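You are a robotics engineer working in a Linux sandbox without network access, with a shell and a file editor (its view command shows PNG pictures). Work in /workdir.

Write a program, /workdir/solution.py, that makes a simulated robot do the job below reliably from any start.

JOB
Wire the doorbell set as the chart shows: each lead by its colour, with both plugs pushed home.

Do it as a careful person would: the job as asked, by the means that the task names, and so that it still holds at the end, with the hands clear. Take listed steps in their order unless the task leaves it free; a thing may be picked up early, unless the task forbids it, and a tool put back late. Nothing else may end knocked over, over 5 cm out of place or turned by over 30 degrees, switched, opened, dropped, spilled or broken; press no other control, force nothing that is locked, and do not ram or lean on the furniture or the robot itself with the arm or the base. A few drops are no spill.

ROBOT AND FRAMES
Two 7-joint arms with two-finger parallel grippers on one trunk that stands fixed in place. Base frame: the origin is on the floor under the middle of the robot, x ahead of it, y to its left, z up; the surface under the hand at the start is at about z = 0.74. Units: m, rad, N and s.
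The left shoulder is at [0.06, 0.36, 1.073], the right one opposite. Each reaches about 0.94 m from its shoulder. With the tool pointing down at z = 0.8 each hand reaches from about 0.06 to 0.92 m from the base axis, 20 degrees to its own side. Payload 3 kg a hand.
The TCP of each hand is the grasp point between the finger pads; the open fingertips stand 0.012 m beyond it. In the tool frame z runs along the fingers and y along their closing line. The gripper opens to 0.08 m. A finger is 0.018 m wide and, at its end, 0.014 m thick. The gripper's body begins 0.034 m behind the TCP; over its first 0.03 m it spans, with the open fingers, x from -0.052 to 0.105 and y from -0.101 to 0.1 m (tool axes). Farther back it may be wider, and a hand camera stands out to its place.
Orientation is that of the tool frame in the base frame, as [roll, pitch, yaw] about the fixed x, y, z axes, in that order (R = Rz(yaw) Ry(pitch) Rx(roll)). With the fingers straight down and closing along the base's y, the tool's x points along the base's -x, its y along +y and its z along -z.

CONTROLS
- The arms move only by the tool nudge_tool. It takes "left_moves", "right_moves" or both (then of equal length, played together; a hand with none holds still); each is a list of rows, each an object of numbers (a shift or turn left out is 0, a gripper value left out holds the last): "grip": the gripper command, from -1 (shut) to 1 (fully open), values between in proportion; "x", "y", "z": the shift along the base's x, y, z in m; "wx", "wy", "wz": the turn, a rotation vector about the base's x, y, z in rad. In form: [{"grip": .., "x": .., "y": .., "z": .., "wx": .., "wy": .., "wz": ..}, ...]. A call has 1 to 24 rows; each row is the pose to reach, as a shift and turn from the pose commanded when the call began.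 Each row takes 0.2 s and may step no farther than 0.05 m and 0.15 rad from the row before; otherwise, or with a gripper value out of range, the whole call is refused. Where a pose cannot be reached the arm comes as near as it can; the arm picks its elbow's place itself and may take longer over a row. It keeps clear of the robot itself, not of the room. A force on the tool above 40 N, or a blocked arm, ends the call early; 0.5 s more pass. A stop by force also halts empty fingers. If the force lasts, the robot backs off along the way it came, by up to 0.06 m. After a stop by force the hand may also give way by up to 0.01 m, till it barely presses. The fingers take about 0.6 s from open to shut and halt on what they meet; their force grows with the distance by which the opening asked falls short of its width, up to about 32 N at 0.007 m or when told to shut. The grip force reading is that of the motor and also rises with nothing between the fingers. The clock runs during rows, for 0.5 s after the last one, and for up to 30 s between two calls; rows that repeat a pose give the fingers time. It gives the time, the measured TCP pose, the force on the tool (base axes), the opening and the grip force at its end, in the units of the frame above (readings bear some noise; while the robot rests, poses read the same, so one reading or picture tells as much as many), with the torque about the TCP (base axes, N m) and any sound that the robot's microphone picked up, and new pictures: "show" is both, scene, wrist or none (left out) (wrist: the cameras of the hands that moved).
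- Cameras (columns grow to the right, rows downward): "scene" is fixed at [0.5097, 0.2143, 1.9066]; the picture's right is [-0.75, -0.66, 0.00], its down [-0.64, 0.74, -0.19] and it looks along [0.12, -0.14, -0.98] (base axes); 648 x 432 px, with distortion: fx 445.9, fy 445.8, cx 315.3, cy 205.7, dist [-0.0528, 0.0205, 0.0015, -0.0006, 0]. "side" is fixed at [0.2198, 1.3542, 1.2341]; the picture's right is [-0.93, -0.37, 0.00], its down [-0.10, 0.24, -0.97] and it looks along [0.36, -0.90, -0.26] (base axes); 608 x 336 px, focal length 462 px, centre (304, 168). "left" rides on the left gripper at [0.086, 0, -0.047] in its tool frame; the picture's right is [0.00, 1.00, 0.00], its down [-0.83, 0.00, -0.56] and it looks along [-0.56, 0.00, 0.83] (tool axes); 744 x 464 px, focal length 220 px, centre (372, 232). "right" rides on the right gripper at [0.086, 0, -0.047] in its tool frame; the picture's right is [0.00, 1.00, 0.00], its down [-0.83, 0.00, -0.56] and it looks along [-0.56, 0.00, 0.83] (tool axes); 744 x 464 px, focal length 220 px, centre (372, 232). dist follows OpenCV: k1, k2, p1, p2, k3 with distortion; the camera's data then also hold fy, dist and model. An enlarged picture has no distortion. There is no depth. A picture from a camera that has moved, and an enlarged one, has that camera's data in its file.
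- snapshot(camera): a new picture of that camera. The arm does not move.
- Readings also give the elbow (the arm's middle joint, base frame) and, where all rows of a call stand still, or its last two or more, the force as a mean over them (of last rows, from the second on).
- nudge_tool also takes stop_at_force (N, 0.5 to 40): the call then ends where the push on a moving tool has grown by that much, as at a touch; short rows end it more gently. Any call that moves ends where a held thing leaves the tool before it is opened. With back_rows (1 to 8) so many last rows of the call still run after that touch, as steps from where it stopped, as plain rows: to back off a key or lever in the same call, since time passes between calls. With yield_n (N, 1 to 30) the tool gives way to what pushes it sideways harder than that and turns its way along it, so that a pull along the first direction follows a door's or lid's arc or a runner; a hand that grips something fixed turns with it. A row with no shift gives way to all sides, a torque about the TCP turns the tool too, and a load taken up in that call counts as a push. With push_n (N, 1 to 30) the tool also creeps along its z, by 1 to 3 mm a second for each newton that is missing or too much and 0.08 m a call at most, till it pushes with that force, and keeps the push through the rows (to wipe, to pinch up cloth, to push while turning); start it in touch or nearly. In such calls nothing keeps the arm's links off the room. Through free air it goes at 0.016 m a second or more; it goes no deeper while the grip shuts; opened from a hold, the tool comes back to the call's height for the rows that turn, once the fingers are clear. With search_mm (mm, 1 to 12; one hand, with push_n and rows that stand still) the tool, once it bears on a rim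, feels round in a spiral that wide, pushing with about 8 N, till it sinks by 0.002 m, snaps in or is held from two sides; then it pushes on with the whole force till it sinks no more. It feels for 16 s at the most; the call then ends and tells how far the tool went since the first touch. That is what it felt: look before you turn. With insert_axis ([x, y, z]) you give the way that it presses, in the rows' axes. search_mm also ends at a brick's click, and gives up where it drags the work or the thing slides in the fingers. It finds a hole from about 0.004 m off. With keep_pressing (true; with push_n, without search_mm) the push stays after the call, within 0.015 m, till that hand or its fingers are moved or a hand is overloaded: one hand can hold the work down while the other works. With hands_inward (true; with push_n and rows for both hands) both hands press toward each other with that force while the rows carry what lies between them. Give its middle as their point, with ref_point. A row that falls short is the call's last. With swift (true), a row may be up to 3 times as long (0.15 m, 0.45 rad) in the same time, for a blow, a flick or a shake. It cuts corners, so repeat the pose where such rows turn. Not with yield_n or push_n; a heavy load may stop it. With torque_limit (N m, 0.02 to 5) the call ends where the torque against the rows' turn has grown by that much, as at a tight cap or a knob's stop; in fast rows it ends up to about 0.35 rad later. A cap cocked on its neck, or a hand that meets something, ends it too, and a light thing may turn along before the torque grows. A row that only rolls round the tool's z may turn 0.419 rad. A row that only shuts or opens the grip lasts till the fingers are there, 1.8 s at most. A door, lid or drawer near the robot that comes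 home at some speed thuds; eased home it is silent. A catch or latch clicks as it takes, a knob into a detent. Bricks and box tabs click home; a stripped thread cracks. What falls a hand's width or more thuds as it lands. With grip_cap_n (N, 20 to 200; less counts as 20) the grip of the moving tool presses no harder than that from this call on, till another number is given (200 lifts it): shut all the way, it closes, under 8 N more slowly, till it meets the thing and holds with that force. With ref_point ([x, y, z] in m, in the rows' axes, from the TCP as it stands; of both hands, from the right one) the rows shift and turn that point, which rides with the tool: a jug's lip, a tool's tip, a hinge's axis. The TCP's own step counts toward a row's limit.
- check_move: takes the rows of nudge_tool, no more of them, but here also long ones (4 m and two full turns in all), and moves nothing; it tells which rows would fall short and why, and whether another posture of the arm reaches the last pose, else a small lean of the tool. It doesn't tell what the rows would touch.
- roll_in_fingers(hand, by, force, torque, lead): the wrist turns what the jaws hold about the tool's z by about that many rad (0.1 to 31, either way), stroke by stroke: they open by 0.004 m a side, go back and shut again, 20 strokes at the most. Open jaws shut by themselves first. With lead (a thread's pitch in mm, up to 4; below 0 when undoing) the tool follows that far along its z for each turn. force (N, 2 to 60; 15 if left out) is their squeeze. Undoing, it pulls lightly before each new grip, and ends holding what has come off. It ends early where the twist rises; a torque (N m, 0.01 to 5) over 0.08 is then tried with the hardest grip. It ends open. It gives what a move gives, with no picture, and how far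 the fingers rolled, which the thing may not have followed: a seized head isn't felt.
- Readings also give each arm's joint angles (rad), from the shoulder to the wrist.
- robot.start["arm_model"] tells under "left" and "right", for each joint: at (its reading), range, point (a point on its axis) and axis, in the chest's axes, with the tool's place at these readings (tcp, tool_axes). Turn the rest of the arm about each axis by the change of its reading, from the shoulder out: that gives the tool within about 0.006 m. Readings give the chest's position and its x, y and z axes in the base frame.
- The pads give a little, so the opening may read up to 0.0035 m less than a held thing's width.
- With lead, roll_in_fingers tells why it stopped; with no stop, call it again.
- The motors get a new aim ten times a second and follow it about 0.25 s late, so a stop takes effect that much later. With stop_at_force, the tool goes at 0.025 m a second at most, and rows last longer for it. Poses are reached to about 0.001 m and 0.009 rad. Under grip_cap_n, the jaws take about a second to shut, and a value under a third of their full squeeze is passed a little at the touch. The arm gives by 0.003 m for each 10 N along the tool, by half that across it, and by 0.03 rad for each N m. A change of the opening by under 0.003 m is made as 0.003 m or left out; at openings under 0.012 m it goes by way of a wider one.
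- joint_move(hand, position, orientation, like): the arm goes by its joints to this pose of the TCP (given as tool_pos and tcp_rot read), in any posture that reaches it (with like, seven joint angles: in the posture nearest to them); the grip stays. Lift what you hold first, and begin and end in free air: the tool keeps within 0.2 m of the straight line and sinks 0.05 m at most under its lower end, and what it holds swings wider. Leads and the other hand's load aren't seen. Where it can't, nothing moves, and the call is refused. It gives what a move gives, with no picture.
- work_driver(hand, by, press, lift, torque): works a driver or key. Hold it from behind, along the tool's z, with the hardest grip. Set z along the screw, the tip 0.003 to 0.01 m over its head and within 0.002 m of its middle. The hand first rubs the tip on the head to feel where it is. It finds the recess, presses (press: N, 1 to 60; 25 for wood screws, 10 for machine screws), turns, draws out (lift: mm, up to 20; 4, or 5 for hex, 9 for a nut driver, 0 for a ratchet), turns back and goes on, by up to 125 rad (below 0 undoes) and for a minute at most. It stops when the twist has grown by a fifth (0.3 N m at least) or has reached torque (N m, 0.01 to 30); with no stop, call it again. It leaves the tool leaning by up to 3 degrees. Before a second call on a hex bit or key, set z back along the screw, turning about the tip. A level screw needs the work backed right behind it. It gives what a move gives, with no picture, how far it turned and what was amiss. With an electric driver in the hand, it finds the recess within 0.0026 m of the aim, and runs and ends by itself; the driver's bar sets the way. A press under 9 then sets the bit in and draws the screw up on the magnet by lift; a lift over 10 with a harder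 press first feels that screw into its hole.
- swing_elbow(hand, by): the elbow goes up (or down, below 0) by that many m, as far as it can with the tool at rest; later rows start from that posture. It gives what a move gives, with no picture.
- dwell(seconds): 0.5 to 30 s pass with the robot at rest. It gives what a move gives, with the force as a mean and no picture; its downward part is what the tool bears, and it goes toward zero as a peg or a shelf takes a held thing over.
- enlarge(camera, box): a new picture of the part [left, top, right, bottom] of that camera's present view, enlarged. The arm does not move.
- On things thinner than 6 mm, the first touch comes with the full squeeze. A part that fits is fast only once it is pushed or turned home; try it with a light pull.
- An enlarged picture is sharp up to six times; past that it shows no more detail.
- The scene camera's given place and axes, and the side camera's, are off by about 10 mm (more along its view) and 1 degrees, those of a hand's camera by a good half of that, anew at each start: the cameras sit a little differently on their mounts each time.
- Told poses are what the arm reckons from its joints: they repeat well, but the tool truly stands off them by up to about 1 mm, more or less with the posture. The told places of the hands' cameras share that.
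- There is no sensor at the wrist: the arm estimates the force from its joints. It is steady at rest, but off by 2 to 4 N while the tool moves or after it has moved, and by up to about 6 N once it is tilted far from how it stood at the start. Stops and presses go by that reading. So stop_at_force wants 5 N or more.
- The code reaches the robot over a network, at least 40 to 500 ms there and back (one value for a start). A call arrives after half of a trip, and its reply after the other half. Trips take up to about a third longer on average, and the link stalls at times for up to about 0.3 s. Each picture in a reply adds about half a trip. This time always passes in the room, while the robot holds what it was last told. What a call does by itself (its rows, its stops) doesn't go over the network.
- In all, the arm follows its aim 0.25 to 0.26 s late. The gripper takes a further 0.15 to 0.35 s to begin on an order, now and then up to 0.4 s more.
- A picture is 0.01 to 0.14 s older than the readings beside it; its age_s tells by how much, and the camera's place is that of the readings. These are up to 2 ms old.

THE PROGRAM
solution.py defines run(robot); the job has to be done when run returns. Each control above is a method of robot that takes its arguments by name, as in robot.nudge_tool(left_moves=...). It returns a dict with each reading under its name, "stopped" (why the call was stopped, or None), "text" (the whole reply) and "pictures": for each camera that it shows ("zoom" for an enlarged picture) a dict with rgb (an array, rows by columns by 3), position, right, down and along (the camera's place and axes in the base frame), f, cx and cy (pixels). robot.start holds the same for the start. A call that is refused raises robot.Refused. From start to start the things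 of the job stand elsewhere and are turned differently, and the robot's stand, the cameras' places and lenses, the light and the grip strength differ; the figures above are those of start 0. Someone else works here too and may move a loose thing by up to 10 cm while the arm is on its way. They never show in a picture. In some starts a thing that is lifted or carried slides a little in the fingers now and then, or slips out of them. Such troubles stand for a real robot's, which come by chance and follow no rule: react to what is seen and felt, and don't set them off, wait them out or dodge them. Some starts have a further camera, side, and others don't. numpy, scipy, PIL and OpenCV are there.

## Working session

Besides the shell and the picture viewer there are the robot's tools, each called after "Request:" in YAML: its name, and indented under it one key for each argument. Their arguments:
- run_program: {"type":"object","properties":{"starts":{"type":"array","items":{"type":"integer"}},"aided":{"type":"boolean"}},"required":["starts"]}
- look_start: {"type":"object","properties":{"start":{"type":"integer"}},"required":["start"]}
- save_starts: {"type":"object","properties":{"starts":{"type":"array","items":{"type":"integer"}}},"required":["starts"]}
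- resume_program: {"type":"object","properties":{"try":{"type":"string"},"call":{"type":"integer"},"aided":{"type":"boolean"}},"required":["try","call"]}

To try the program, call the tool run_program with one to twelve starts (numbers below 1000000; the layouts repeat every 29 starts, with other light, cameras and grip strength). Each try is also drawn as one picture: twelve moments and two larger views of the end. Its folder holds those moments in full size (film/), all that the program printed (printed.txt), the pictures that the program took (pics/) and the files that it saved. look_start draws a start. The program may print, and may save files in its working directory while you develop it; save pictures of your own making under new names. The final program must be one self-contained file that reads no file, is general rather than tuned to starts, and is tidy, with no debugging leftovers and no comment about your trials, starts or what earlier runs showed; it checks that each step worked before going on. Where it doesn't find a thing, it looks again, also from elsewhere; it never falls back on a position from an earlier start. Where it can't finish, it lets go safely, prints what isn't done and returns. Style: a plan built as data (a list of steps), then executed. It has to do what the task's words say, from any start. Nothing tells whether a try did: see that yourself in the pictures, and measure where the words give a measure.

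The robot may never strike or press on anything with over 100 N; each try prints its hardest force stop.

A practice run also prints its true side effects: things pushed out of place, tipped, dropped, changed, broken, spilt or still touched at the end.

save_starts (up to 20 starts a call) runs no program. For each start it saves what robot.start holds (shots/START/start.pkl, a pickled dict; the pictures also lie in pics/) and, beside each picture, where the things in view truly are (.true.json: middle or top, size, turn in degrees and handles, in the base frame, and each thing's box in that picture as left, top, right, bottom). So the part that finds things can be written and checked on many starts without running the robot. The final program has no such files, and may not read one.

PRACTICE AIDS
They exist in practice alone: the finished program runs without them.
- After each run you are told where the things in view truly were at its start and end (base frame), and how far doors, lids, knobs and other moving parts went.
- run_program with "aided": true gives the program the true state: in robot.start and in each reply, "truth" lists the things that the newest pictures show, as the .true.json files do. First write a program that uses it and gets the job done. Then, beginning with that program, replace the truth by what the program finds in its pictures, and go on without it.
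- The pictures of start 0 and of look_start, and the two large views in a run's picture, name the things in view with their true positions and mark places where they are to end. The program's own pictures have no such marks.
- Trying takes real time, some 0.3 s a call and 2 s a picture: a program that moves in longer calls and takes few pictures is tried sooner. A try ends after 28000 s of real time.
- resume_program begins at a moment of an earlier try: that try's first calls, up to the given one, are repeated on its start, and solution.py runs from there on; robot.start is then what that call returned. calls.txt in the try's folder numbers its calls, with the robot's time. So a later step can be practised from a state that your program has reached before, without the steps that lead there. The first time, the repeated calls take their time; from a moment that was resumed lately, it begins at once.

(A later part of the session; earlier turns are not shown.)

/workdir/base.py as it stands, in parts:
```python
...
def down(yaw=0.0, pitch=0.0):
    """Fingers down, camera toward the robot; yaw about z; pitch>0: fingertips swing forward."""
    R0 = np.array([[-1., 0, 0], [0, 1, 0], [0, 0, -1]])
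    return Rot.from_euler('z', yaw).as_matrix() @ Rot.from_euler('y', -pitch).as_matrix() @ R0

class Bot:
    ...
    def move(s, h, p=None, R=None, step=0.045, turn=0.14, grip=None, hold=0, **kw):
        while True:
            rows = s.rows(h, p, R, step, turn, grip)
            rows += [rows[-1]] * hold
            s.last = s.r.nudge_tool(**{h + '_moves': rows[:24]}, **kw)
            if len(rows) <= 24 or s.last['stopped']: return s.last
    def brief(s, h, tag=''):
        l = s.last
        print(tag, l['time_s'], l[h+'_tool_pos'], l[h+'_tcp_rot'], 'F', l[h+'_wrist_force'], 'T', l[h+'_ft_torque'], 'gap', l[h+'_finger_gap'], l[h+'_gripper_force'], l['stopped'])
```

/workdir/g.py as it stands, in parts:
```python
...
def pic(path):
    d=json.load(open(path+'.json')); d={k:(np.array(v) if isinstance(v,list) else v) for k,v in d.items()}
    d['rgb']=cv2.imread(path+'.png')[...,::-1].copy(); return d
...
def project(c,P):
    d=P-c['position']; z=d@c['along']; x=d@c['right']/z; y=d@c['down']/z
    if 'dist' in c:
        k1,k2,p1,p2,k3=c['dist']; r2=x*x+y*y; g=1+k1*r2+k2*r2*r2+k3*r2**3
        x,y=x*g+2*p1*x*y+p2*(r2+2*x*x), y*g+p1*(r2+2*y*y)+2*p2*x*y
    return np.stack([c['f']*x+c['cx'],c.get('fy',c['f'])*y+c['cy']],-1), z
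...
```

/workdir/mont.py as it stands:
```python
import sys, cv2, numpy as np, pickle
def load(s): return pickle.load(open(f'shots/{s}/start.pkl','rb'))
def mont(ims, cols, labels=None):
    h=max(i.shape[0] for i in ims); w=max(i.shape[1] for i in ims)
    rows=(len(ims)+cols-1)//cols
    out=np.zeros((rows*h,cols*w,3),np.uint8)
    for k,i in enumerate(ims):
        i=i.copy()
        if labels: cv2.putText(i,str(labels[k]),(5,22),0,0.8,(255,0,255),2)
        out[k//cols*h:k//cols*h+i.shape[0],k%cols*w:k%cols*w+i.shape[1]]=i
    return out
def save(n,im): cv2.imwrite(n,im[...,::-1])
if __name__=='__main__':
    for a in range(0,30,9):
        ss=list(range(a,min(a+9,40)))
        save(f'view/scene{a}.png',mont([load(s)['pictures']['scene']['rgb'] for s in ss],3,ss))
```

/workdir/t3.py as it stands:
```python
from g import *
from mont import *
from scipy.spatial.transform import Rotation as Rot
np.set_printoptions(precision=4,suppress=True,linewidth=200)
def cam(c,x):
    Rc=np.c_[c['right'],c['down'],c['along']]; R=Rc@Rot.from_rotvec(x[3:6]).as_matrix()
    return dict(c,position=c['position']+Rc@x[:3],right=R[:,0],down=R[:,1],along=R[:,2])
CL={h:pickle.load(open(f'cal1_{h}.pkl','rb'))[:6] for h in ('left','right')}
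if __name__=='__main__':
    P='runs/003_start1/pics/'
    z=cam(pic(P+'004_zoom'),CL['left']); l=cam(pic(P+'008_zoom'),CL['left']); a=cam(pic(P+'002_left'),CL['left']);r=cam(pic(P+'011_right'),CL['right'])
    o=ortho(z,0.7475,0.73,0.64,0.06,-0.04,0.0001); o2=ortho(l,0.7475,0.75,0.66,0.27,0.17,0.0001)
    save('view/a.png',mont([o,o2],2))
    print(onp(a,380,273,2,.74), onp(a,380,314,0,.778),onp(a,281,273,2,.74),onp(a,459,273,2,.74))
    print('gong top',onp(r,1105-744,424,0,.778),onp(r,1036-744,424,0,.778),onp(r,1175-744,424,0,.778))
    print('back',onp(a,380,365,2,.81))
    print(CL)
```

View /workdir/view/a.png

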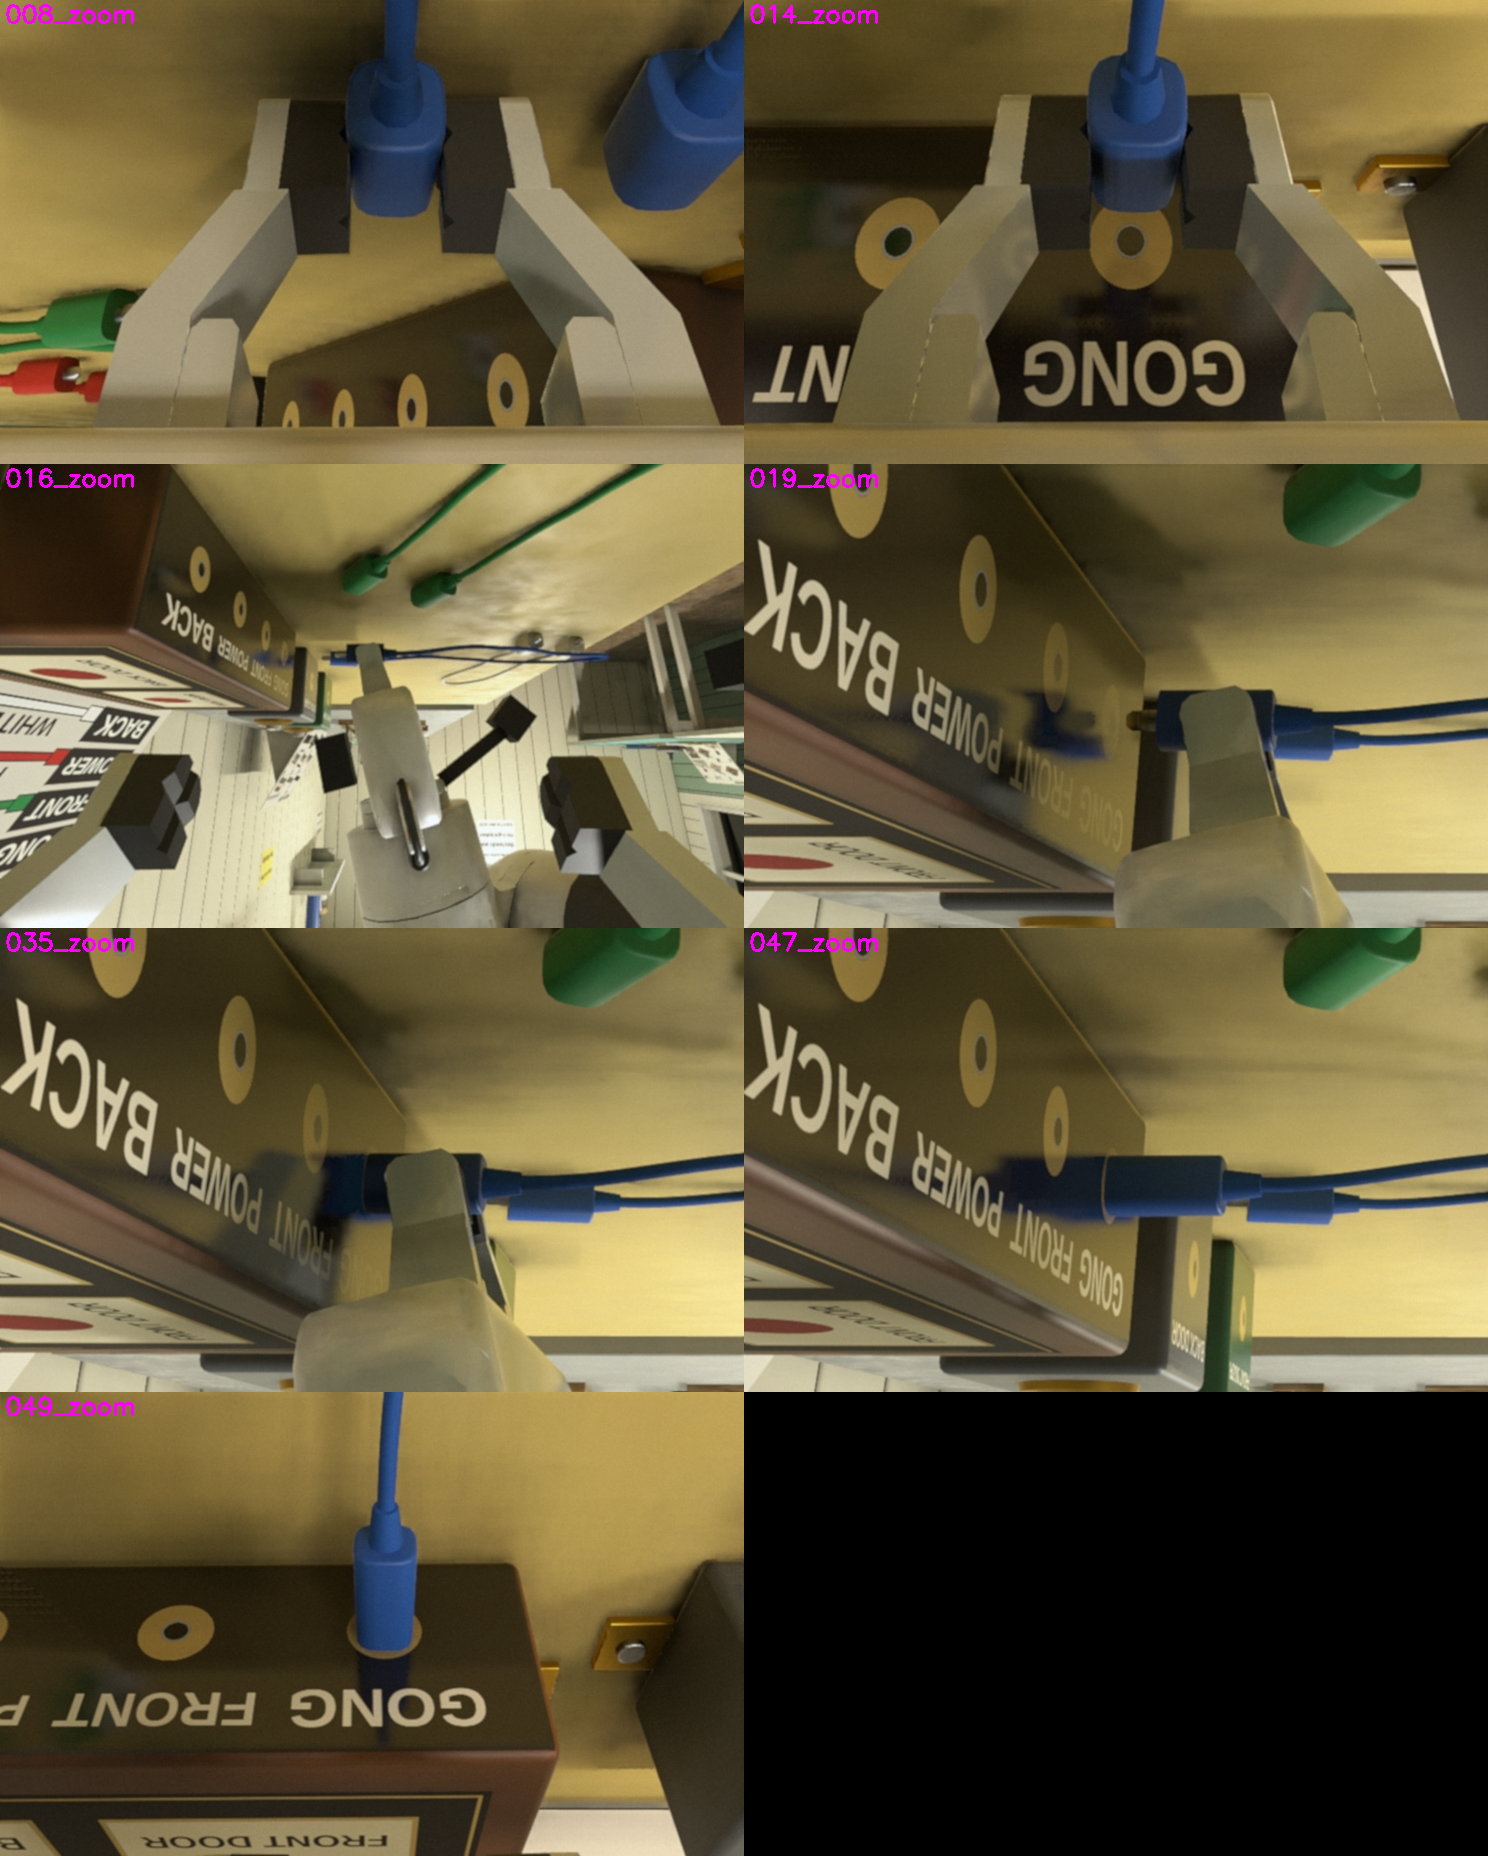

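View /workdir/view/b.png

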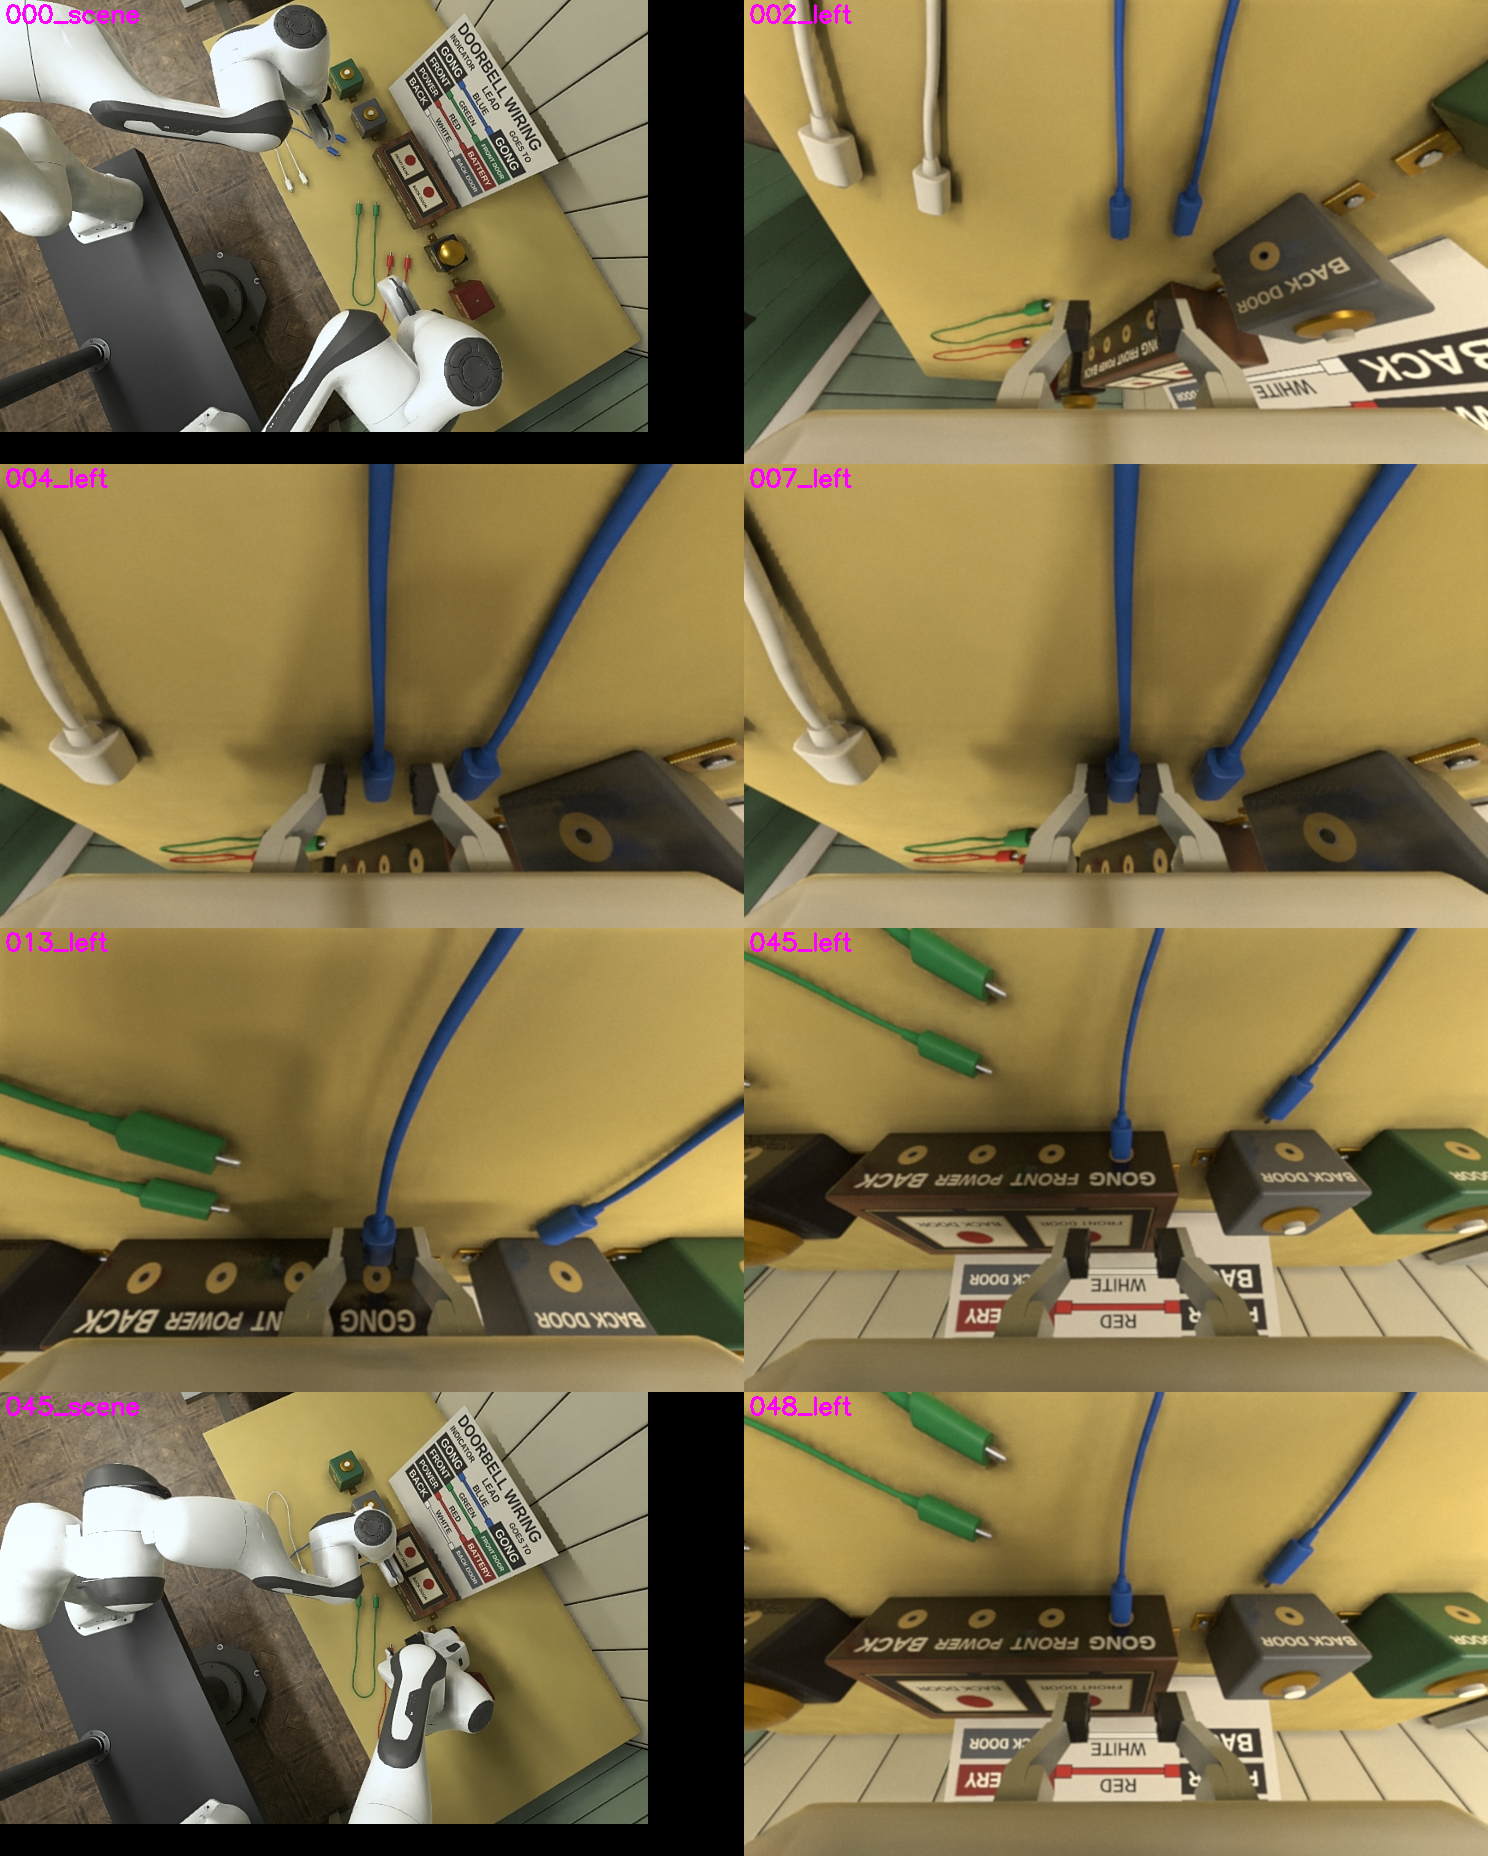

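```bash
cd /workdir; cat > t4.py <<'EOF'
from t3 import *
from base import down
P='runs/005_start1/pics/'
z=cam(pic(P+'016_zoom'),CL['right'])
T=np.array([0.7087,0.1039,0.7787]); R=down(0,0.251)
ims=[]
for yy in (0,-0.012,-0.095):
    Z,X=np.meshgrid(np.arange(-0.16,0.03,0.00025),np.arange(-0.07,0.12,0.00025),indexing='ij')
    Pw=T+np.stack([X,np.full_like(X,yy),Z],-1)@R.T
    uv,d=project(z,Pw); im=cv2.remap(z['rgb'],uv[...,0].astype('f4')-.5,uv[...,1].astype('f4')-.5,cv2.INTER_CUBIC)
    for k in range(0,760,40):
        cv2.line(im,(k,0),(k,760),(255,0,0) if k==280 else (0,200,255),1); cv2.line(im,(0,k),(760,k),(255,0,0) if k==640 else (0,200,255),1)
    ims.append(im)
L=pickle.load(open('runs/004_start1/calib.pkl','rb'))
c=cam(L[17][1]['pictures']['right'],CL['right'])
Z,Y=np.meshgrid(np.arange(0.88,0.73,-0.00025),np.arange(-0.11,-0.3,-0.00025),indexing='ij')
uv,d=project(c,np.stack([0*Z+0.816,Y,Z],-1)); im=cv2.remap(c['rgb'],uv[...,0].astype('f4')-.5,uv[...,1].astype('f4')-.5,cv2.INTER_CUBIC)
for k in range(0,760,40):
    cv2.line(im,(k,0),(k,760),(0,200,255),1); cv2.line(im,(0,k),(760,k),(0,200,255),1)
print(c['position'])
ims.append(im)
save('view/a.png',mont(ims,2))
EOF
python3 t4.py; cat runs/005_start1/printed.txt | grep -v '^push\|^pull'
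```

```text
[ 0.5567 -0.0907  0.8579]
 5.9 [0.6796, 0.2106, 0.8255] [3.14, 0.253, 2.065] F [-0.9, 0.9, -1.6] T [-0.05, -0.09, 0.05] gap 0.0317 0.0 None
 9.8 [0.6803, 0.2108, 0.7567] [-3.138, 0.246, 2.065] F [-0.7, -2.3, -0.9] T [0.32, 0.03, 0.14] gap 0.0317 0.1 None
grip 11.2 [0.6802, 0.2109, 0.7567] [-3.138, 0.246, 2.067] F [-0.7, -2.3, -0.9] T [0.32, 0.03, 0.15] gap 0.0143 25.6 None
 13.4 [0.6799, 0.21, 0.8358] [-3.141, 0.248, 2.066] F [-1.0, -0.5, -1.9] T [0.12, 0.03, -0.01] gap 0.0143 25.8 None
 15.7 [0.7096, 0.1033, 0.8284] [3.141, 0.251, 3.137] F [-0.6, 0.0, -2.7] T [-0.02, -0.06, -0.08] gap 0.0143 24.7 None
 17.2 [0.7087, 0.1039, 0.7787] [-3.14, 0.251, -3.14] F [-1.7, -0.2, -1.1] T [0.18, -0.02, 0.13] gap 0.0143 24.8 None
 19.9 [0.7448, 0.1032, 0.7786] [-3.142, 0.251, -3.14] F [-2.1, -0.7, -2.1] T [0.06, -0.16, 0.01] gap 0.0143 25.0 None
open 45.8 [0.7588, 0.1038, 0.779] [3.14, 0.241, -3.14] F [-0.4, 0.5, -0.5] T [-0.19, -0.12, 0.01] gap 0.0321 0.0 None
 47.7 [0.7541, 0.1023, 0.8584] [3.138, 0.256, 3.141] F [-0.7, 1.1, -2.1] T [-0.05, -0.1, -0.25] gap 0.0321 0.2 None
[([0.763, 0.104, 0.77], 90), ([0.743, 0.229, 0.747], 90)]
```

View /workdir/view/a.png

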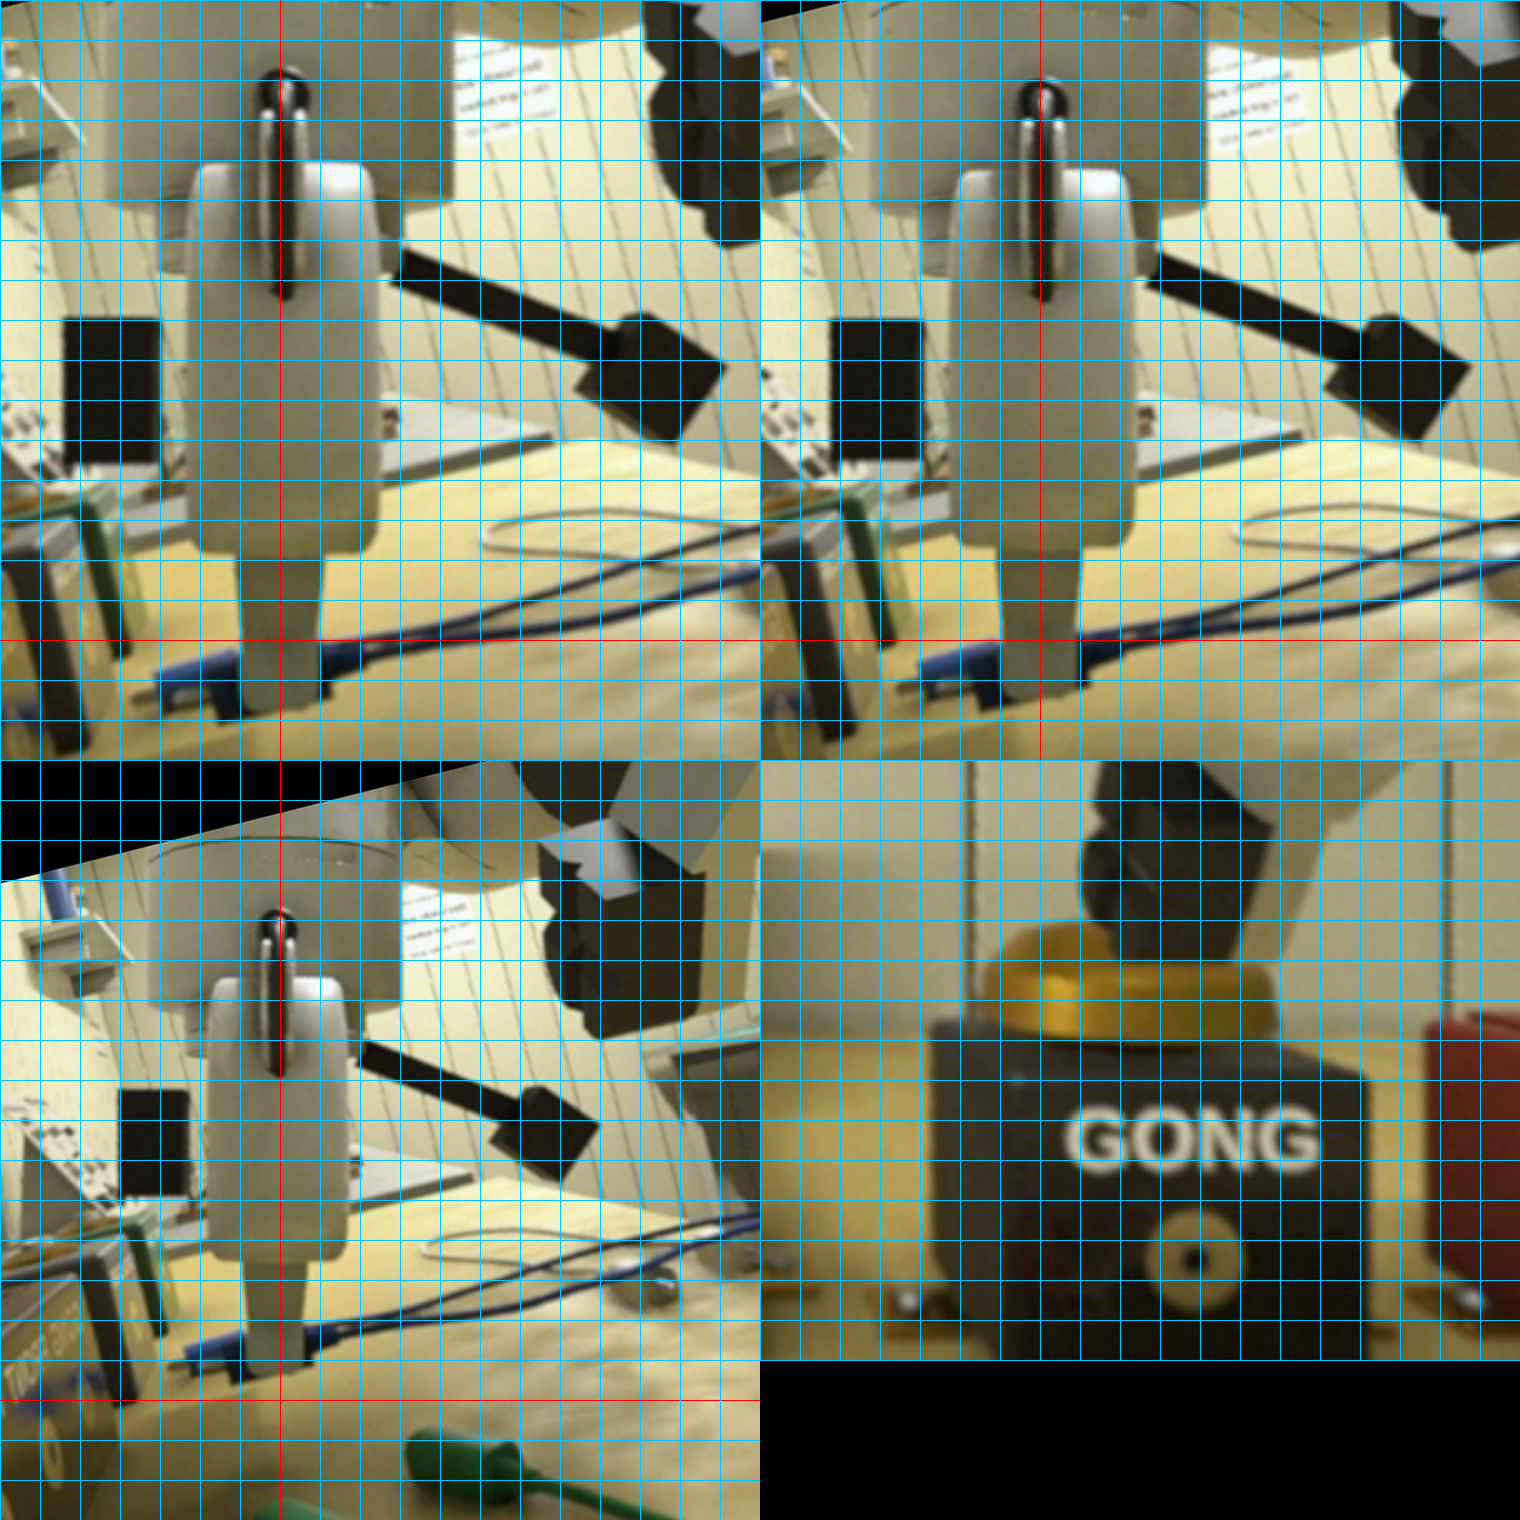

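```bash
cd /workdir; cat runs/005_start1/calls.txt | head -16; cat base.py > solution.py; cat >> solution.py <<'EOF'

def run(robot):
    b = Bot(robot)
    T=0.25
    S=np.array([0.778,0.1034,0.7701]); off=np.array([-0.019-0.010,0,0.0090])
    def extra():
        t=[l for l in b.last['text'].split('\n') if not l.startswith(('left_','right_','chest','time_s','left joints'))]
        if t: print('    ',t)
    def back():
        b.last=robot.nudge_tool(left_moves=[{'x':-0.003*k} for k in range(1,9)]); b.brief('left','  back'); extra()
    for dy,dz in [(0,0),(0.001,0),(0.002,0),(0.003,0),(0,0.001),(0,0.002),(0,-0.001),(0,-0.002),(0,-0.003),(-0.002,0)]:
        for k in range(2): b.move('left',S+off+[-0.004,dy,dz],down(0,T),step=0.02,hold=1)
        b.brief('left',f'at {dy} {dz}')
        b.last=robot.nudge_tool(left_moves=[{'x':0.002*k} for k in range(1,12)],stop_at_force=20); b.brief('left','  push'); extra()
        if dy==0 and dz==0:
            for k in range(12):
                b.last=robot.nudge_tool(left_moves=[{'x':-0.001}]*3); b.brief('left','  pull'); extra()
        back()
    for dy,dz in [(0,0),(0.003,0),(0,0.004)]:
        for k in range(2): b.move('left',S+off+[-0.002,dy,dz],down(0,T),step=0.02,hold=1)
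        b.brief('left',f'at {dy} {dz}')
        b.last=robot.nudge_tool(left_moves=[{}]*10,push_n=20,search_mm=5,insert_axis=[1,0,0]); b.brief('left','  search'); extra()
        back()
EOF
```

```text
1 3.2 s nudge_tool
2 5.9 s nudge_tool
3 9.8 s nudge_tool
4 11.2 s nudge_tool
5 11.4 s snapshot
6 11.7 s enlarge
7 13.4 s nudge_tool
8 15.7 s nudge_tool
9 17.2 s nudge_tool
10 17.4 s snapshot
11 17.8 s enlarge
12 18.1 s snapshot
13 18.4 s enlarge
14 19.9 s nudge_tool
15 20.1 s snapshot
16 20.4 s enlarge
```

Request:
resume_program:
  try: "005_start1"
  call: 9
  aided: true

```text
start 1: the program ran to its end; ended at 135 s after 64 calls; force stops 0; side effects: bell blue lead a is still touched; picture: runs/006_start1/film.png
truly, at the start (base frame, m): green lead middle [0.61, -0.122, 0.743]; green plug middle [0.666, 0.021, 0.747], turned 142.0 degrees; green plug middle [0.709, -0.005, 0.747], turned -21.0 degrees; white lead middle [0.562, 0.325, 0.743]; white plug middle [0.521, 0.176, 0.747], turned 168.0 degrees; white plug middle [0.567, 0.174, 0.747], turned 173.0 degrees; blue lead middle [0.624, 0.349, 0.744]; blue plug middle [0.682, 0.207, 0.747], turned 34.0 degrees; blue plug middle [0.721, 0.231, 0.747], turned 36.0 degrees; red lead middle [0.607, -0.287, 0.743]; red plug middle [0.674, -0.149, 0.747], turned 138.0 degrees; red plug middle [0.715, -0.178, 0.747], turned 131.0 degrees
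truly, at the end (base frame, m): green lead middle [0.61, -0.122, 0.743]; green plug middle [0.666, 0.021, 0.747], turned 142.0 degrees; green plug middle [0.709, -0.005, 0.747], turned -21.0 degrees; white lead middle [0.57, 0.317, 0.743]; white plug middle [0.521, 0.175, 0.747], turned 167.0 degrees; white plug middle [0.564, 0.161, 0.747], turned 164.0 degrees; blue lead middle [0.593, 0.166, 0.75]; blue plug middle [0.739, 0.104, 0.771], turned -22.0 degrees; blue plug middle [0.745, 0.229, 0.747], turned -90.0 degrees; red lead middle [0.607, -0.287, 0.743]; red plug middle [0.674, -0.149, 0.747], turned 138.0 degrees; red plug middle [0.715, -0.178, 0.747], turned 131.0 degrees; wiring chart middle [1.021, 0.096, 0.873], turned -91.0 degrees
topped in row 9 (left hand): the force on the tool changed by as much as was asked; the commanded pose now lies on the row's line, as far along as the tool got"]
  back 107.0 [0.7312, 0.1013, 0.7789] [3.14, 0.248, -3.142] F [-0.5, -2.0, -1.0] T [0.37, -0.14, -0.05] gap 0.0143 25.0 None
at 0 0 109.2 [0.7468, 0.1032, 0.7801] [-3.14, 0.251, -3.138] F [-1.5, -0.9, -1.5] T [0.1, -0.16, -0.24] gap 0.0143 25.2 None
  search 113.9 [0.7598, 0.1034, 0.779] [3.133, 0.206, -3.135] F [-2.2, 1.2, -1.5] T [-0.12, -0.15, -0.24] gap 0.0141 24.9 stopped in row 10 (left hand): it sank and bears again, or is held from two sides; the commanded pose is now the measured one
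     ['the left tool went since the first touch: [0.0072, 0.0001, 0.0009]', 'heard: snap', 'stopped in row 10 (left hand): it sank and bears again, or is held from two sides; the commanded pose is now the measured one']
  back 116.2 [0.7364, 0.1035, 0.7788] [3.133, 0.206, -3.133] F [-0.1, -0.9, -1.3] T [0.29, -0.04, 0.02] gap 0.0141 25.0 None
     ['heard: pop']
at 0.003 0 118.5 [0.7471, 0.1064, 0.7785] [3.134, 0.246, 3.141] F [-1.2, -0.2, -1.6] T [0.08, -0.14, -0.13] gap 0.0141 24.9 None
  search 122.3 [0.7602, 0.1039, 0.7789] [3.133, 0.217, 3.14] F [-3.1, 1.5, -1.3] T [-0.16, -0.15, -0.12] gap 0.0141 25.2 stopped in row 10 (left hand): it sank and bears again, or is held from two sides; the commanded pose is now the measured one
     ['the left tool went since the first touch: [0.0082, -0.0002, 0.0008]', 'heard: snap', 'stopped in row 10 (left hand): it sank and bears again, or is held from two sides; the commanded pose is now the measured one']
  back 124.7 [0.7362, 0.1038, 0.7786] [3.133, 0.218, 3.14] F [0.1, 0.8, 0.1] T [0.1, -0.07, 0.01] gap 0.0141 24.8 None
     ['heard: pop']
at 0 0.004 126.9 [0.7462, 0.1033, 0.7823] [3.142, 0.253, 3.14] F [-1.1, 0.1, -1.8] T [0.16, -0.09, -0.04] gap 0.0141 25.0 None
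  search 132.4 [0.7602, 0.1038, 0.7792] [3.133, 0.215, -3.138] F [-4.4, 0.8, -0.2] T [-0.16, -0.17, -0.1] gap 0.0141 25.3 stopped in row 10 (left hand): it sank and bears again, or is held from two sides; the commanded pose is now the measured one
     ['the left tool went since the first touch: [0.0098, 0.0009, -0.0032]', 'heard: snap', 'stopped in row 10 (left hand): it sank and bears again, or is held from two sides; the commanded pose is now the measured one']
  back 134.7 [0.7365, 0.1039, 0.7798] [3.133, 0.215, -3.138] F [0.0, -0.1, -1.7] T [0.27, -0.03, 0.0] gap 0.0141 24.6 None
     ['heard: pop']
```

```bash
cd /workdir; cut -c1-230 runs/006_start1/printed.txt | head -80
```

```text
at 0 0 19.6 [0.7461, 0.1036, 0.7799] [-3.141, 0.251, -3.14] F [-1.7, 0.6, -0.9] T [-0.05, -0.16, -0.09] gap 0.0143 25.2 None
  push 22.6 [0.7588, 0.1041, 0.7791] [3.14, 0.243, -3.14] F [-2.4, -0.7, -3.1] T [-0.01, -0.14, -0.01] gap 0.0141 24.9 stopped in row 11 (left hand): the force on the tool changed by as much as was asked; the commanded pose now li
     ['heard: snap', "stopped in row 11 (left hand): the force on the tool changed by as much as was asked; the commanded pose now lies on the row's line, as far along as the tool got"]
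  pull 24.0 [0.7586, 0.104, 0.7788] [3.135, 0.253, -3.14] F [-0.4, 1.5, -1.9] T [0.09, -0.04, 0.02] gap 0.0141 25.1 None
  pull 25.3 [0.7586, 0.1041, 0.7788] [3.135, 0.255, -3.14] F [3.5, 0.0, -4.0] T [0.08, -0.03, 0.0] gap 0.0141 25.1 None
  pull 26.6 [0.7579, 0.1039, 0.7786] [3.135, 0.255, -3.14] F [6.7, 0.1, -4.4] T [0.15, 0.02, 0.08] gap 0.0141 25.2 None
  pull 27.9 [0.7574, 0.1039, 0.7786] [3.135, 0.255, -3.14] F [6.3, 0.6, -3.7] T [0.14, -0.05, 0.07] gap 0.0141 24.2 None
  pull 29.2 [0.7559, 0.1036, 0.7788] [3.136, 0.255, -3.14] F [7.3, 1.0, -4.4] T [0.06, 0.05, -0.03] gap 0.0141 24.9 None
  pull 30.6 [0.7554, 0.1035, 0.7788] [3.135, 0.255, -3.14] F [7.7, 1.9, -4.0] T [0.05, 0.1, -0.11] gap 0.0141 25.1 None
  pull 31.9 [0.7522, 0.1036, 0.7788] [3.135, 0.253, -3.138] F [1.4, 2.8, -3.2] T [0.17, 0.06, -0.05] gap 0.0141 25.0 None
  pull 33.2 [0.7501, 0.1035, 0.7788] [3.135, 0.251, -3.14] F [-3.8, 3.0, -4.0] T [0.07, -0.18, -0.07] gap 0.0141 24.5 None
     ['heard: pop']
  pull 34.5 [0.7501, 0.1035, 0.7788] [3.135, 0.251, -3.14] F [-3.9, 2.8, -4.1] T [0.08, -0.19, -0.06] gap 0.0141 25.0 None
  pull 35.9 [0.7492, 0.103, 0.7794] [3.136, 0.253, -3.14] F [-1.3, 0.8, -2.9] T [0.05, -0.14, 0.05] gap 0.0143 25.1 None
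  pull 37.2 [0.7486, 0.1033, 0.7798] [3.136, 0.255, 3.141] F [-1.1, -0.1, -2.2] T [0.09, -0.11, 0.1] gap 0.0143 24.7 None
  pull 38.5 [0.7474, 0.1036, 0.7797] [3.136, 0.255, 3.141] F [-0.6, 0.7, -1.3] T [0.06, -0.08, 0.07] gap 0.0143 24.4 None
  back 40.8 [0.7235, 0.1033, 0.7794] [3.136, 0.255, 3.141] F [-1.1, 0.1, -0.9] T [0.13, -0.04, 0.03] gap 0.0143 24.9 None
at 0.001 0 43.2 [0.7452, 0.104, 0.779] [-3.141, 0.246, -3.14] F [-0.5, 0.9, -2.3] T [-0.04, -0.2, -0.06] gap 0.0143 25.3 None
  push 46.1 [0.7587, 0.1039, 0.7791] [-3.141, 0.246, -3.14] F [-3.0, 0.0, -2.0] T [-0.03, -0.17, 0.02] gap 0.0143 25.1 stopped in row 11 (left hand): the force on the tool changed by as much as was asked; the commanded pose now li
     ['heard: snap', "stopped in row 11 (left hand): the force on the tool changed by as much as was asked; the commanded pose now lies on the row's line, as far along as the tool got"]
  back 48.5 [0.7354, 0.1041, 0.7798] [-3.141, 0.246, -3.14] F [1.4, 0.8, -0.9] T [0.06, 0.1, -0.06] gap 0.0143 25.0 None
     ['heard: pop']
at 0.002 0 50.7 [0.7453, 0.1051, 0.7789] [3.142, 0.246, -3.141] F [0.7, 0.2, -3.1] T [0.0, 0.08, 0.0] gap 0.0143 25.2 None
  push 53.6 [0.759, 0.1039, 0.7791] [3.136, 0.246, -3.14] F [-2.3, -1.9, -1.8] T [-0.09, -0.04, -0.19] gap 0.0141 25.1 stopped in row 11 (left hand): the force on the tool changed by as much as was asked; the commanded pose now li
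     ['heard: snap', "stopped in row 11 (left hand): the force on the tool changed by as much as was asked; the commanded pose now lies on the row's line, as far along as the tool got"]
  back 56.0 [0.7354, 0.1053, 0.7797] [3.136, 0.248, -3.138] F [-1.0, 0.7, -1.1] T [0.3, -0.04, -0.14] gap 0.0141 25.5 None
     ['heard: pop']
at 0.003 0 58.2 [0.7455, 0.1058, 0.7792] [3.135, 0.248, -3.14] F [-1.8, 0.5, -3.5] T [-0.05, -0.13, -0.05] gap 0.0141 25.4 None
  push 61.3 [0.7591, 0.104, 0.7788] [3.138, 0.244, 3.14] F [-1.3, -1.3, -1.0] T [-0.11, 0.24, -0.1] gap 0.0141 24.7 stopped in row 11 (left hand): the force on the tool changed by as much as was asked; the commanded pose now lies 
     ['heard: snap', "stopped in row 11 (left hand): the force on the tool changed by as much as was asked; the commanded pose now lies on the row's line, as far along as the tool got"]
  back 63.6 [0.7358, 0.1061, 0.7793] [3.138, 0.246, 3.142] F [-2.2, 1.2, -0.1] T [0.04, -0.12, 0.03] gap 0.0141 24.8 None
     ['heard: pop']
at 0 0.001 65.9 [0.7454, 0.1032, 0.7804] [3.141, 0.253, -3.14] F [-0.4, 0.6, -0.5] T [-0.01, -0.05, -0.04] gap 0.0141 24.8 None
  push 68.9 [0.7592, 0.1038, 0.7792] [3.138, 0.245, -3.141] F [-2.1, -1.0, -2.8] T [0.06, -0.05, 0.04] gap 0.0143 25.1 stopped in row 11 (left hand): the force on the tool changed by as much as was asked; the commanded pose now li
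     ['heard: snap', "stopped in row 11 (left hand): the force on the tool changed by as much as was asked; the commanded pose now lies on the row's line, as far along as the tool got"]
  back 71.2 [0.7356, 0.1028, 0.7798] [-3.14, 0.253, -3.14] F [-1.0, -0.4, -0.9] T [0.26, -0.05, -0.02] gap 0.0141 25.3 None
     ['heard: pop']
at 0 0.002 73.4 [0.7452, 0.1034, 0.7812] [-3.14, 0.253, -3.14] F [-2.1, 0.0, -0.9] T [0.08, -0.17, 0.0] gap 0.0141 24.6 None
  push 76.5 [0.759, 0.1038, 0.7795] [3.141, 0.246, -3.14] F [-2.1, 0.6, -3.4] T [-0.18, -0.05, 0.03] gap 0.0143 24.9 stopped in row 11 (left hand): the force on the tool changed by as much as was asked; the commanded pose now lies
     ['heard: snap', "stopped in row 11 (left hand): the force on the tool changed by as much as was asked; the commanded pose now lies on the row's line, as far along as the tool got"]
  back 78.8 [0.7356, 0.1032, 0.7812] [-3.142, 0.25, -3.14] F [-0.8, 0.4, -1.9] T [0.1, -0.1, 0.0] gap 0.0143 24.5 None
     ['heard: pop']
at 0 -0.001 81.0 [0.7452, 0.1029, 0.778] [-3.141, 0.248, -3.14] F [0.1, 1.5, -1.8] T [-0.09, -0.01, -0.1] gap 0.0143 24.7 None
  push 83.2 [0.7512, 0.1032, 0.779] [3.138, 0.241, -3.138] F [-5.6, 1.4, 2.2] T [0.05, -0.2, 0.06] gap 0.0143 24.7 stopped in row 7 (left hand): the force on the tool changed by as much as was asked; the commanded pose now lies on
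     ["stopped in row 7 (left hand): the force on the tool changed by as much as was asked; the commanded pose now lies on the row's line, as far along as the tool got"]
  back 85.5 [0.7278, 0.1031, 0.7789] [3.141, 0.25, -3.136] F [-0.2, -0.8, -1.4] T [0.32, 0.0, 0.04] gap 0.0143 25.3 None
at 0 -0.002 87.8 [0.7447, 0.103, 0.7771] [-3.141, 0.249, -3.136] F [-1.6, -0.5, -1.8] T [0.12, -0.11, -0.06] gap 0.0143 24.9 None
  push 90.8 [0.7591, 0.1035, 0.7783] [3.138, 0.241, -3.136] F [-3.0, 0.4, -2.0] T [0.04, -0.07, 0.04] gap 0.0141 24.7 stopped in row 11 (left hand): the force on the tool changed by as much as was asked; the commanded pose now lie
     ['heard: snap', "stopped in row 11 (left hand): the force on the tool changed by as much as was asked; the commanded pose now lies on the row's line, as far along as the tool got"]
  back 93.1 [0.736, 0.1028, 0.7782] [-3.14, 0.25, 3.14] F [-0.1, 2.2, -1.2] T [-0.03, 0.08, -0.02] gap 0.0141 24.8 None
     ['heard: pop']
at 0 -0.003 95.4 [0.7448, 0.1036, 0.7758] [3.141, 0.248, 3.14] F [-1.7, 0.4, -2.8] T [-0.04, -0.19, 0.01] gap 0.0141 25.4 None
  push 97.6 [0.7502, 0.1034, 0.7751] [-3.141, 0.244, -3.141] F [-1.5, 0.3, -2.5] T [-0.06, -0.25, 0.07] gap 0.0141 25.9 stopped in row 7 (left hand): the force on the tool changed by as much as was asked; the commanded pose now li
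     ["stopped in row 7 (left hand): the force on the tool changed by as much as was asked; the commanded pose now lies on the row's line, as far along as the tool got"]
  back 99.9 [0.7269, 0.1037, 0.7757] [-3.141, 0.246, -3.141] F [-0.9, 0.9, -0.7] T [-0.01, -0.14, 0.06] gap 0.0141 24.7 None
at -0.002 0 102.1 [0.7451, 0.1021, 0.7784] [-3.141, 0.244, -3.14] F [0.0, 0.2, -1.3] T [0.02, 0.01, 0.12] gap 0.0141 25.1 None
  push 104.6 [0.7548, 0.1035, 0.7779] [3.14, 0.244, -3.14] F [-2.1, 4.4, -1.9] T [-0.13, -0.07, 0.0] gap 0.0143 25.3 stopped in row 9 (left hand): the force on the tool changed by as much as was asked; the commanded pose now lies 
     ["stopped in row 9 (left hand): the force on the tool changed by as much as was asked; the commanded pose now lies on the row's line, as far along as the tool got"]
  back 107.0 [0.7312, 0.1013, 0.7789] [3.14, 0.248, -3.142] F [-0.5, -2.0, -1.0] T [0.37, -0.14, -0.05] gap 0.0143 25.0 None
at 0 0 109.2 [0.7468, 0.1032, 0.7801] [-3.14, 0.251, -3.138] F [-1.5, -0.9, -1.5] T [0.1, -0.16, -0.24] gap 0.0143 25.2 None
  search 113.9 [0.7598, 0.1034, 0.779] [3.133, 0.206, -3.135] F [-2.2, 1.2, -1.5] T [-0.12, -0.15, -0.24] gap 0.0141 24.9 stopped in row 10 (left hand): it sank and bears again, or is held from two sides; the commanded pose is now
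     ['the left tool went since the first touch: [0.0072, 0.0001, 0.0009]', 'heard: snap', 'stopped in row 10 (left hand): it sank and bears again, or is held from two sides; the commanded pose is now the measured one']
  back 116.2 [0.7364, 0.1035, 0.7788] [3.133, 0.206, -3.133] F [-0.1, -0.9, -1.3] T [0.29, -0.04, 0.02] gap 0.0141 25.0 None
     ['heard: pop']
at 0.003 0 118.5 [0.7471, 0.1064, 0.7785] [3.134, 0.246, 3.141] F [-1.2, -0.2, -1.6] T [0.08, -0.14, -0.13] gap 0.0141 24.9 None
  search 122.3 [0.7602, 0.1039, 0.7789] [3.133, 0.217, 3.14] F [-3.1, 1.5, -1.3] T [-0.16, -0.15, -0.12] gap 0.0141 25.2 stopped in row 10 (left hand): it sank and bears again, or is held from two sides; the commanded pose is now 
     ['the left tool went since the first touch: [0.0082, -0.0002, 0.0008]', 'heard: snap', 'stopped in row 10 (left hand): it sank and bears again, or is held from two sides; the commanded pose is now the measured one']
  back 124.7 [0.7362, 0.1038, 0.7786] [3.133, 0.218, 3.14] F [0.1, 0.8, 0.1] T [0.1, -0.07, 0.01] gap 0.0141 24.8 None
     ['heard: pop']
at 0 0.004 126.9 [0.7462, 0.1033, 0.7823] [3.142, 0.253, 3.14] F [-1.1, 0.1, -1.8] T [0.16, -0.09, -0.04] gap 0.0141 25.0 None
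  search 132.4 [0.7602, 0.1038, 0.7792] [3.133, 0.215, -3.138] F [-4.4, 0.8, -0.2] T [-0.16, -0.17, -0.1] gap 0.0141 25.3 stopped in row 10 (left hand): it sank and bears again, or is held from two sides; the commanded pose is now
     ['the left tool went since the first touch: [0.0098, 0.0009, -0.0032]', 'heard: snap', 'stopped in row 10 (left hand): it sank and bears again, or is held from two sides; the commanded pose is now the measured one']
  back 134.7 [0.7365, 0.1039, 0.7798] [3.133, 0.215, -3.138] F [0.0, -0.1, -1.7] T [0.27, -0.03, 0.0] gap 0.0141 24.6 None
     ['heard: pop']
```

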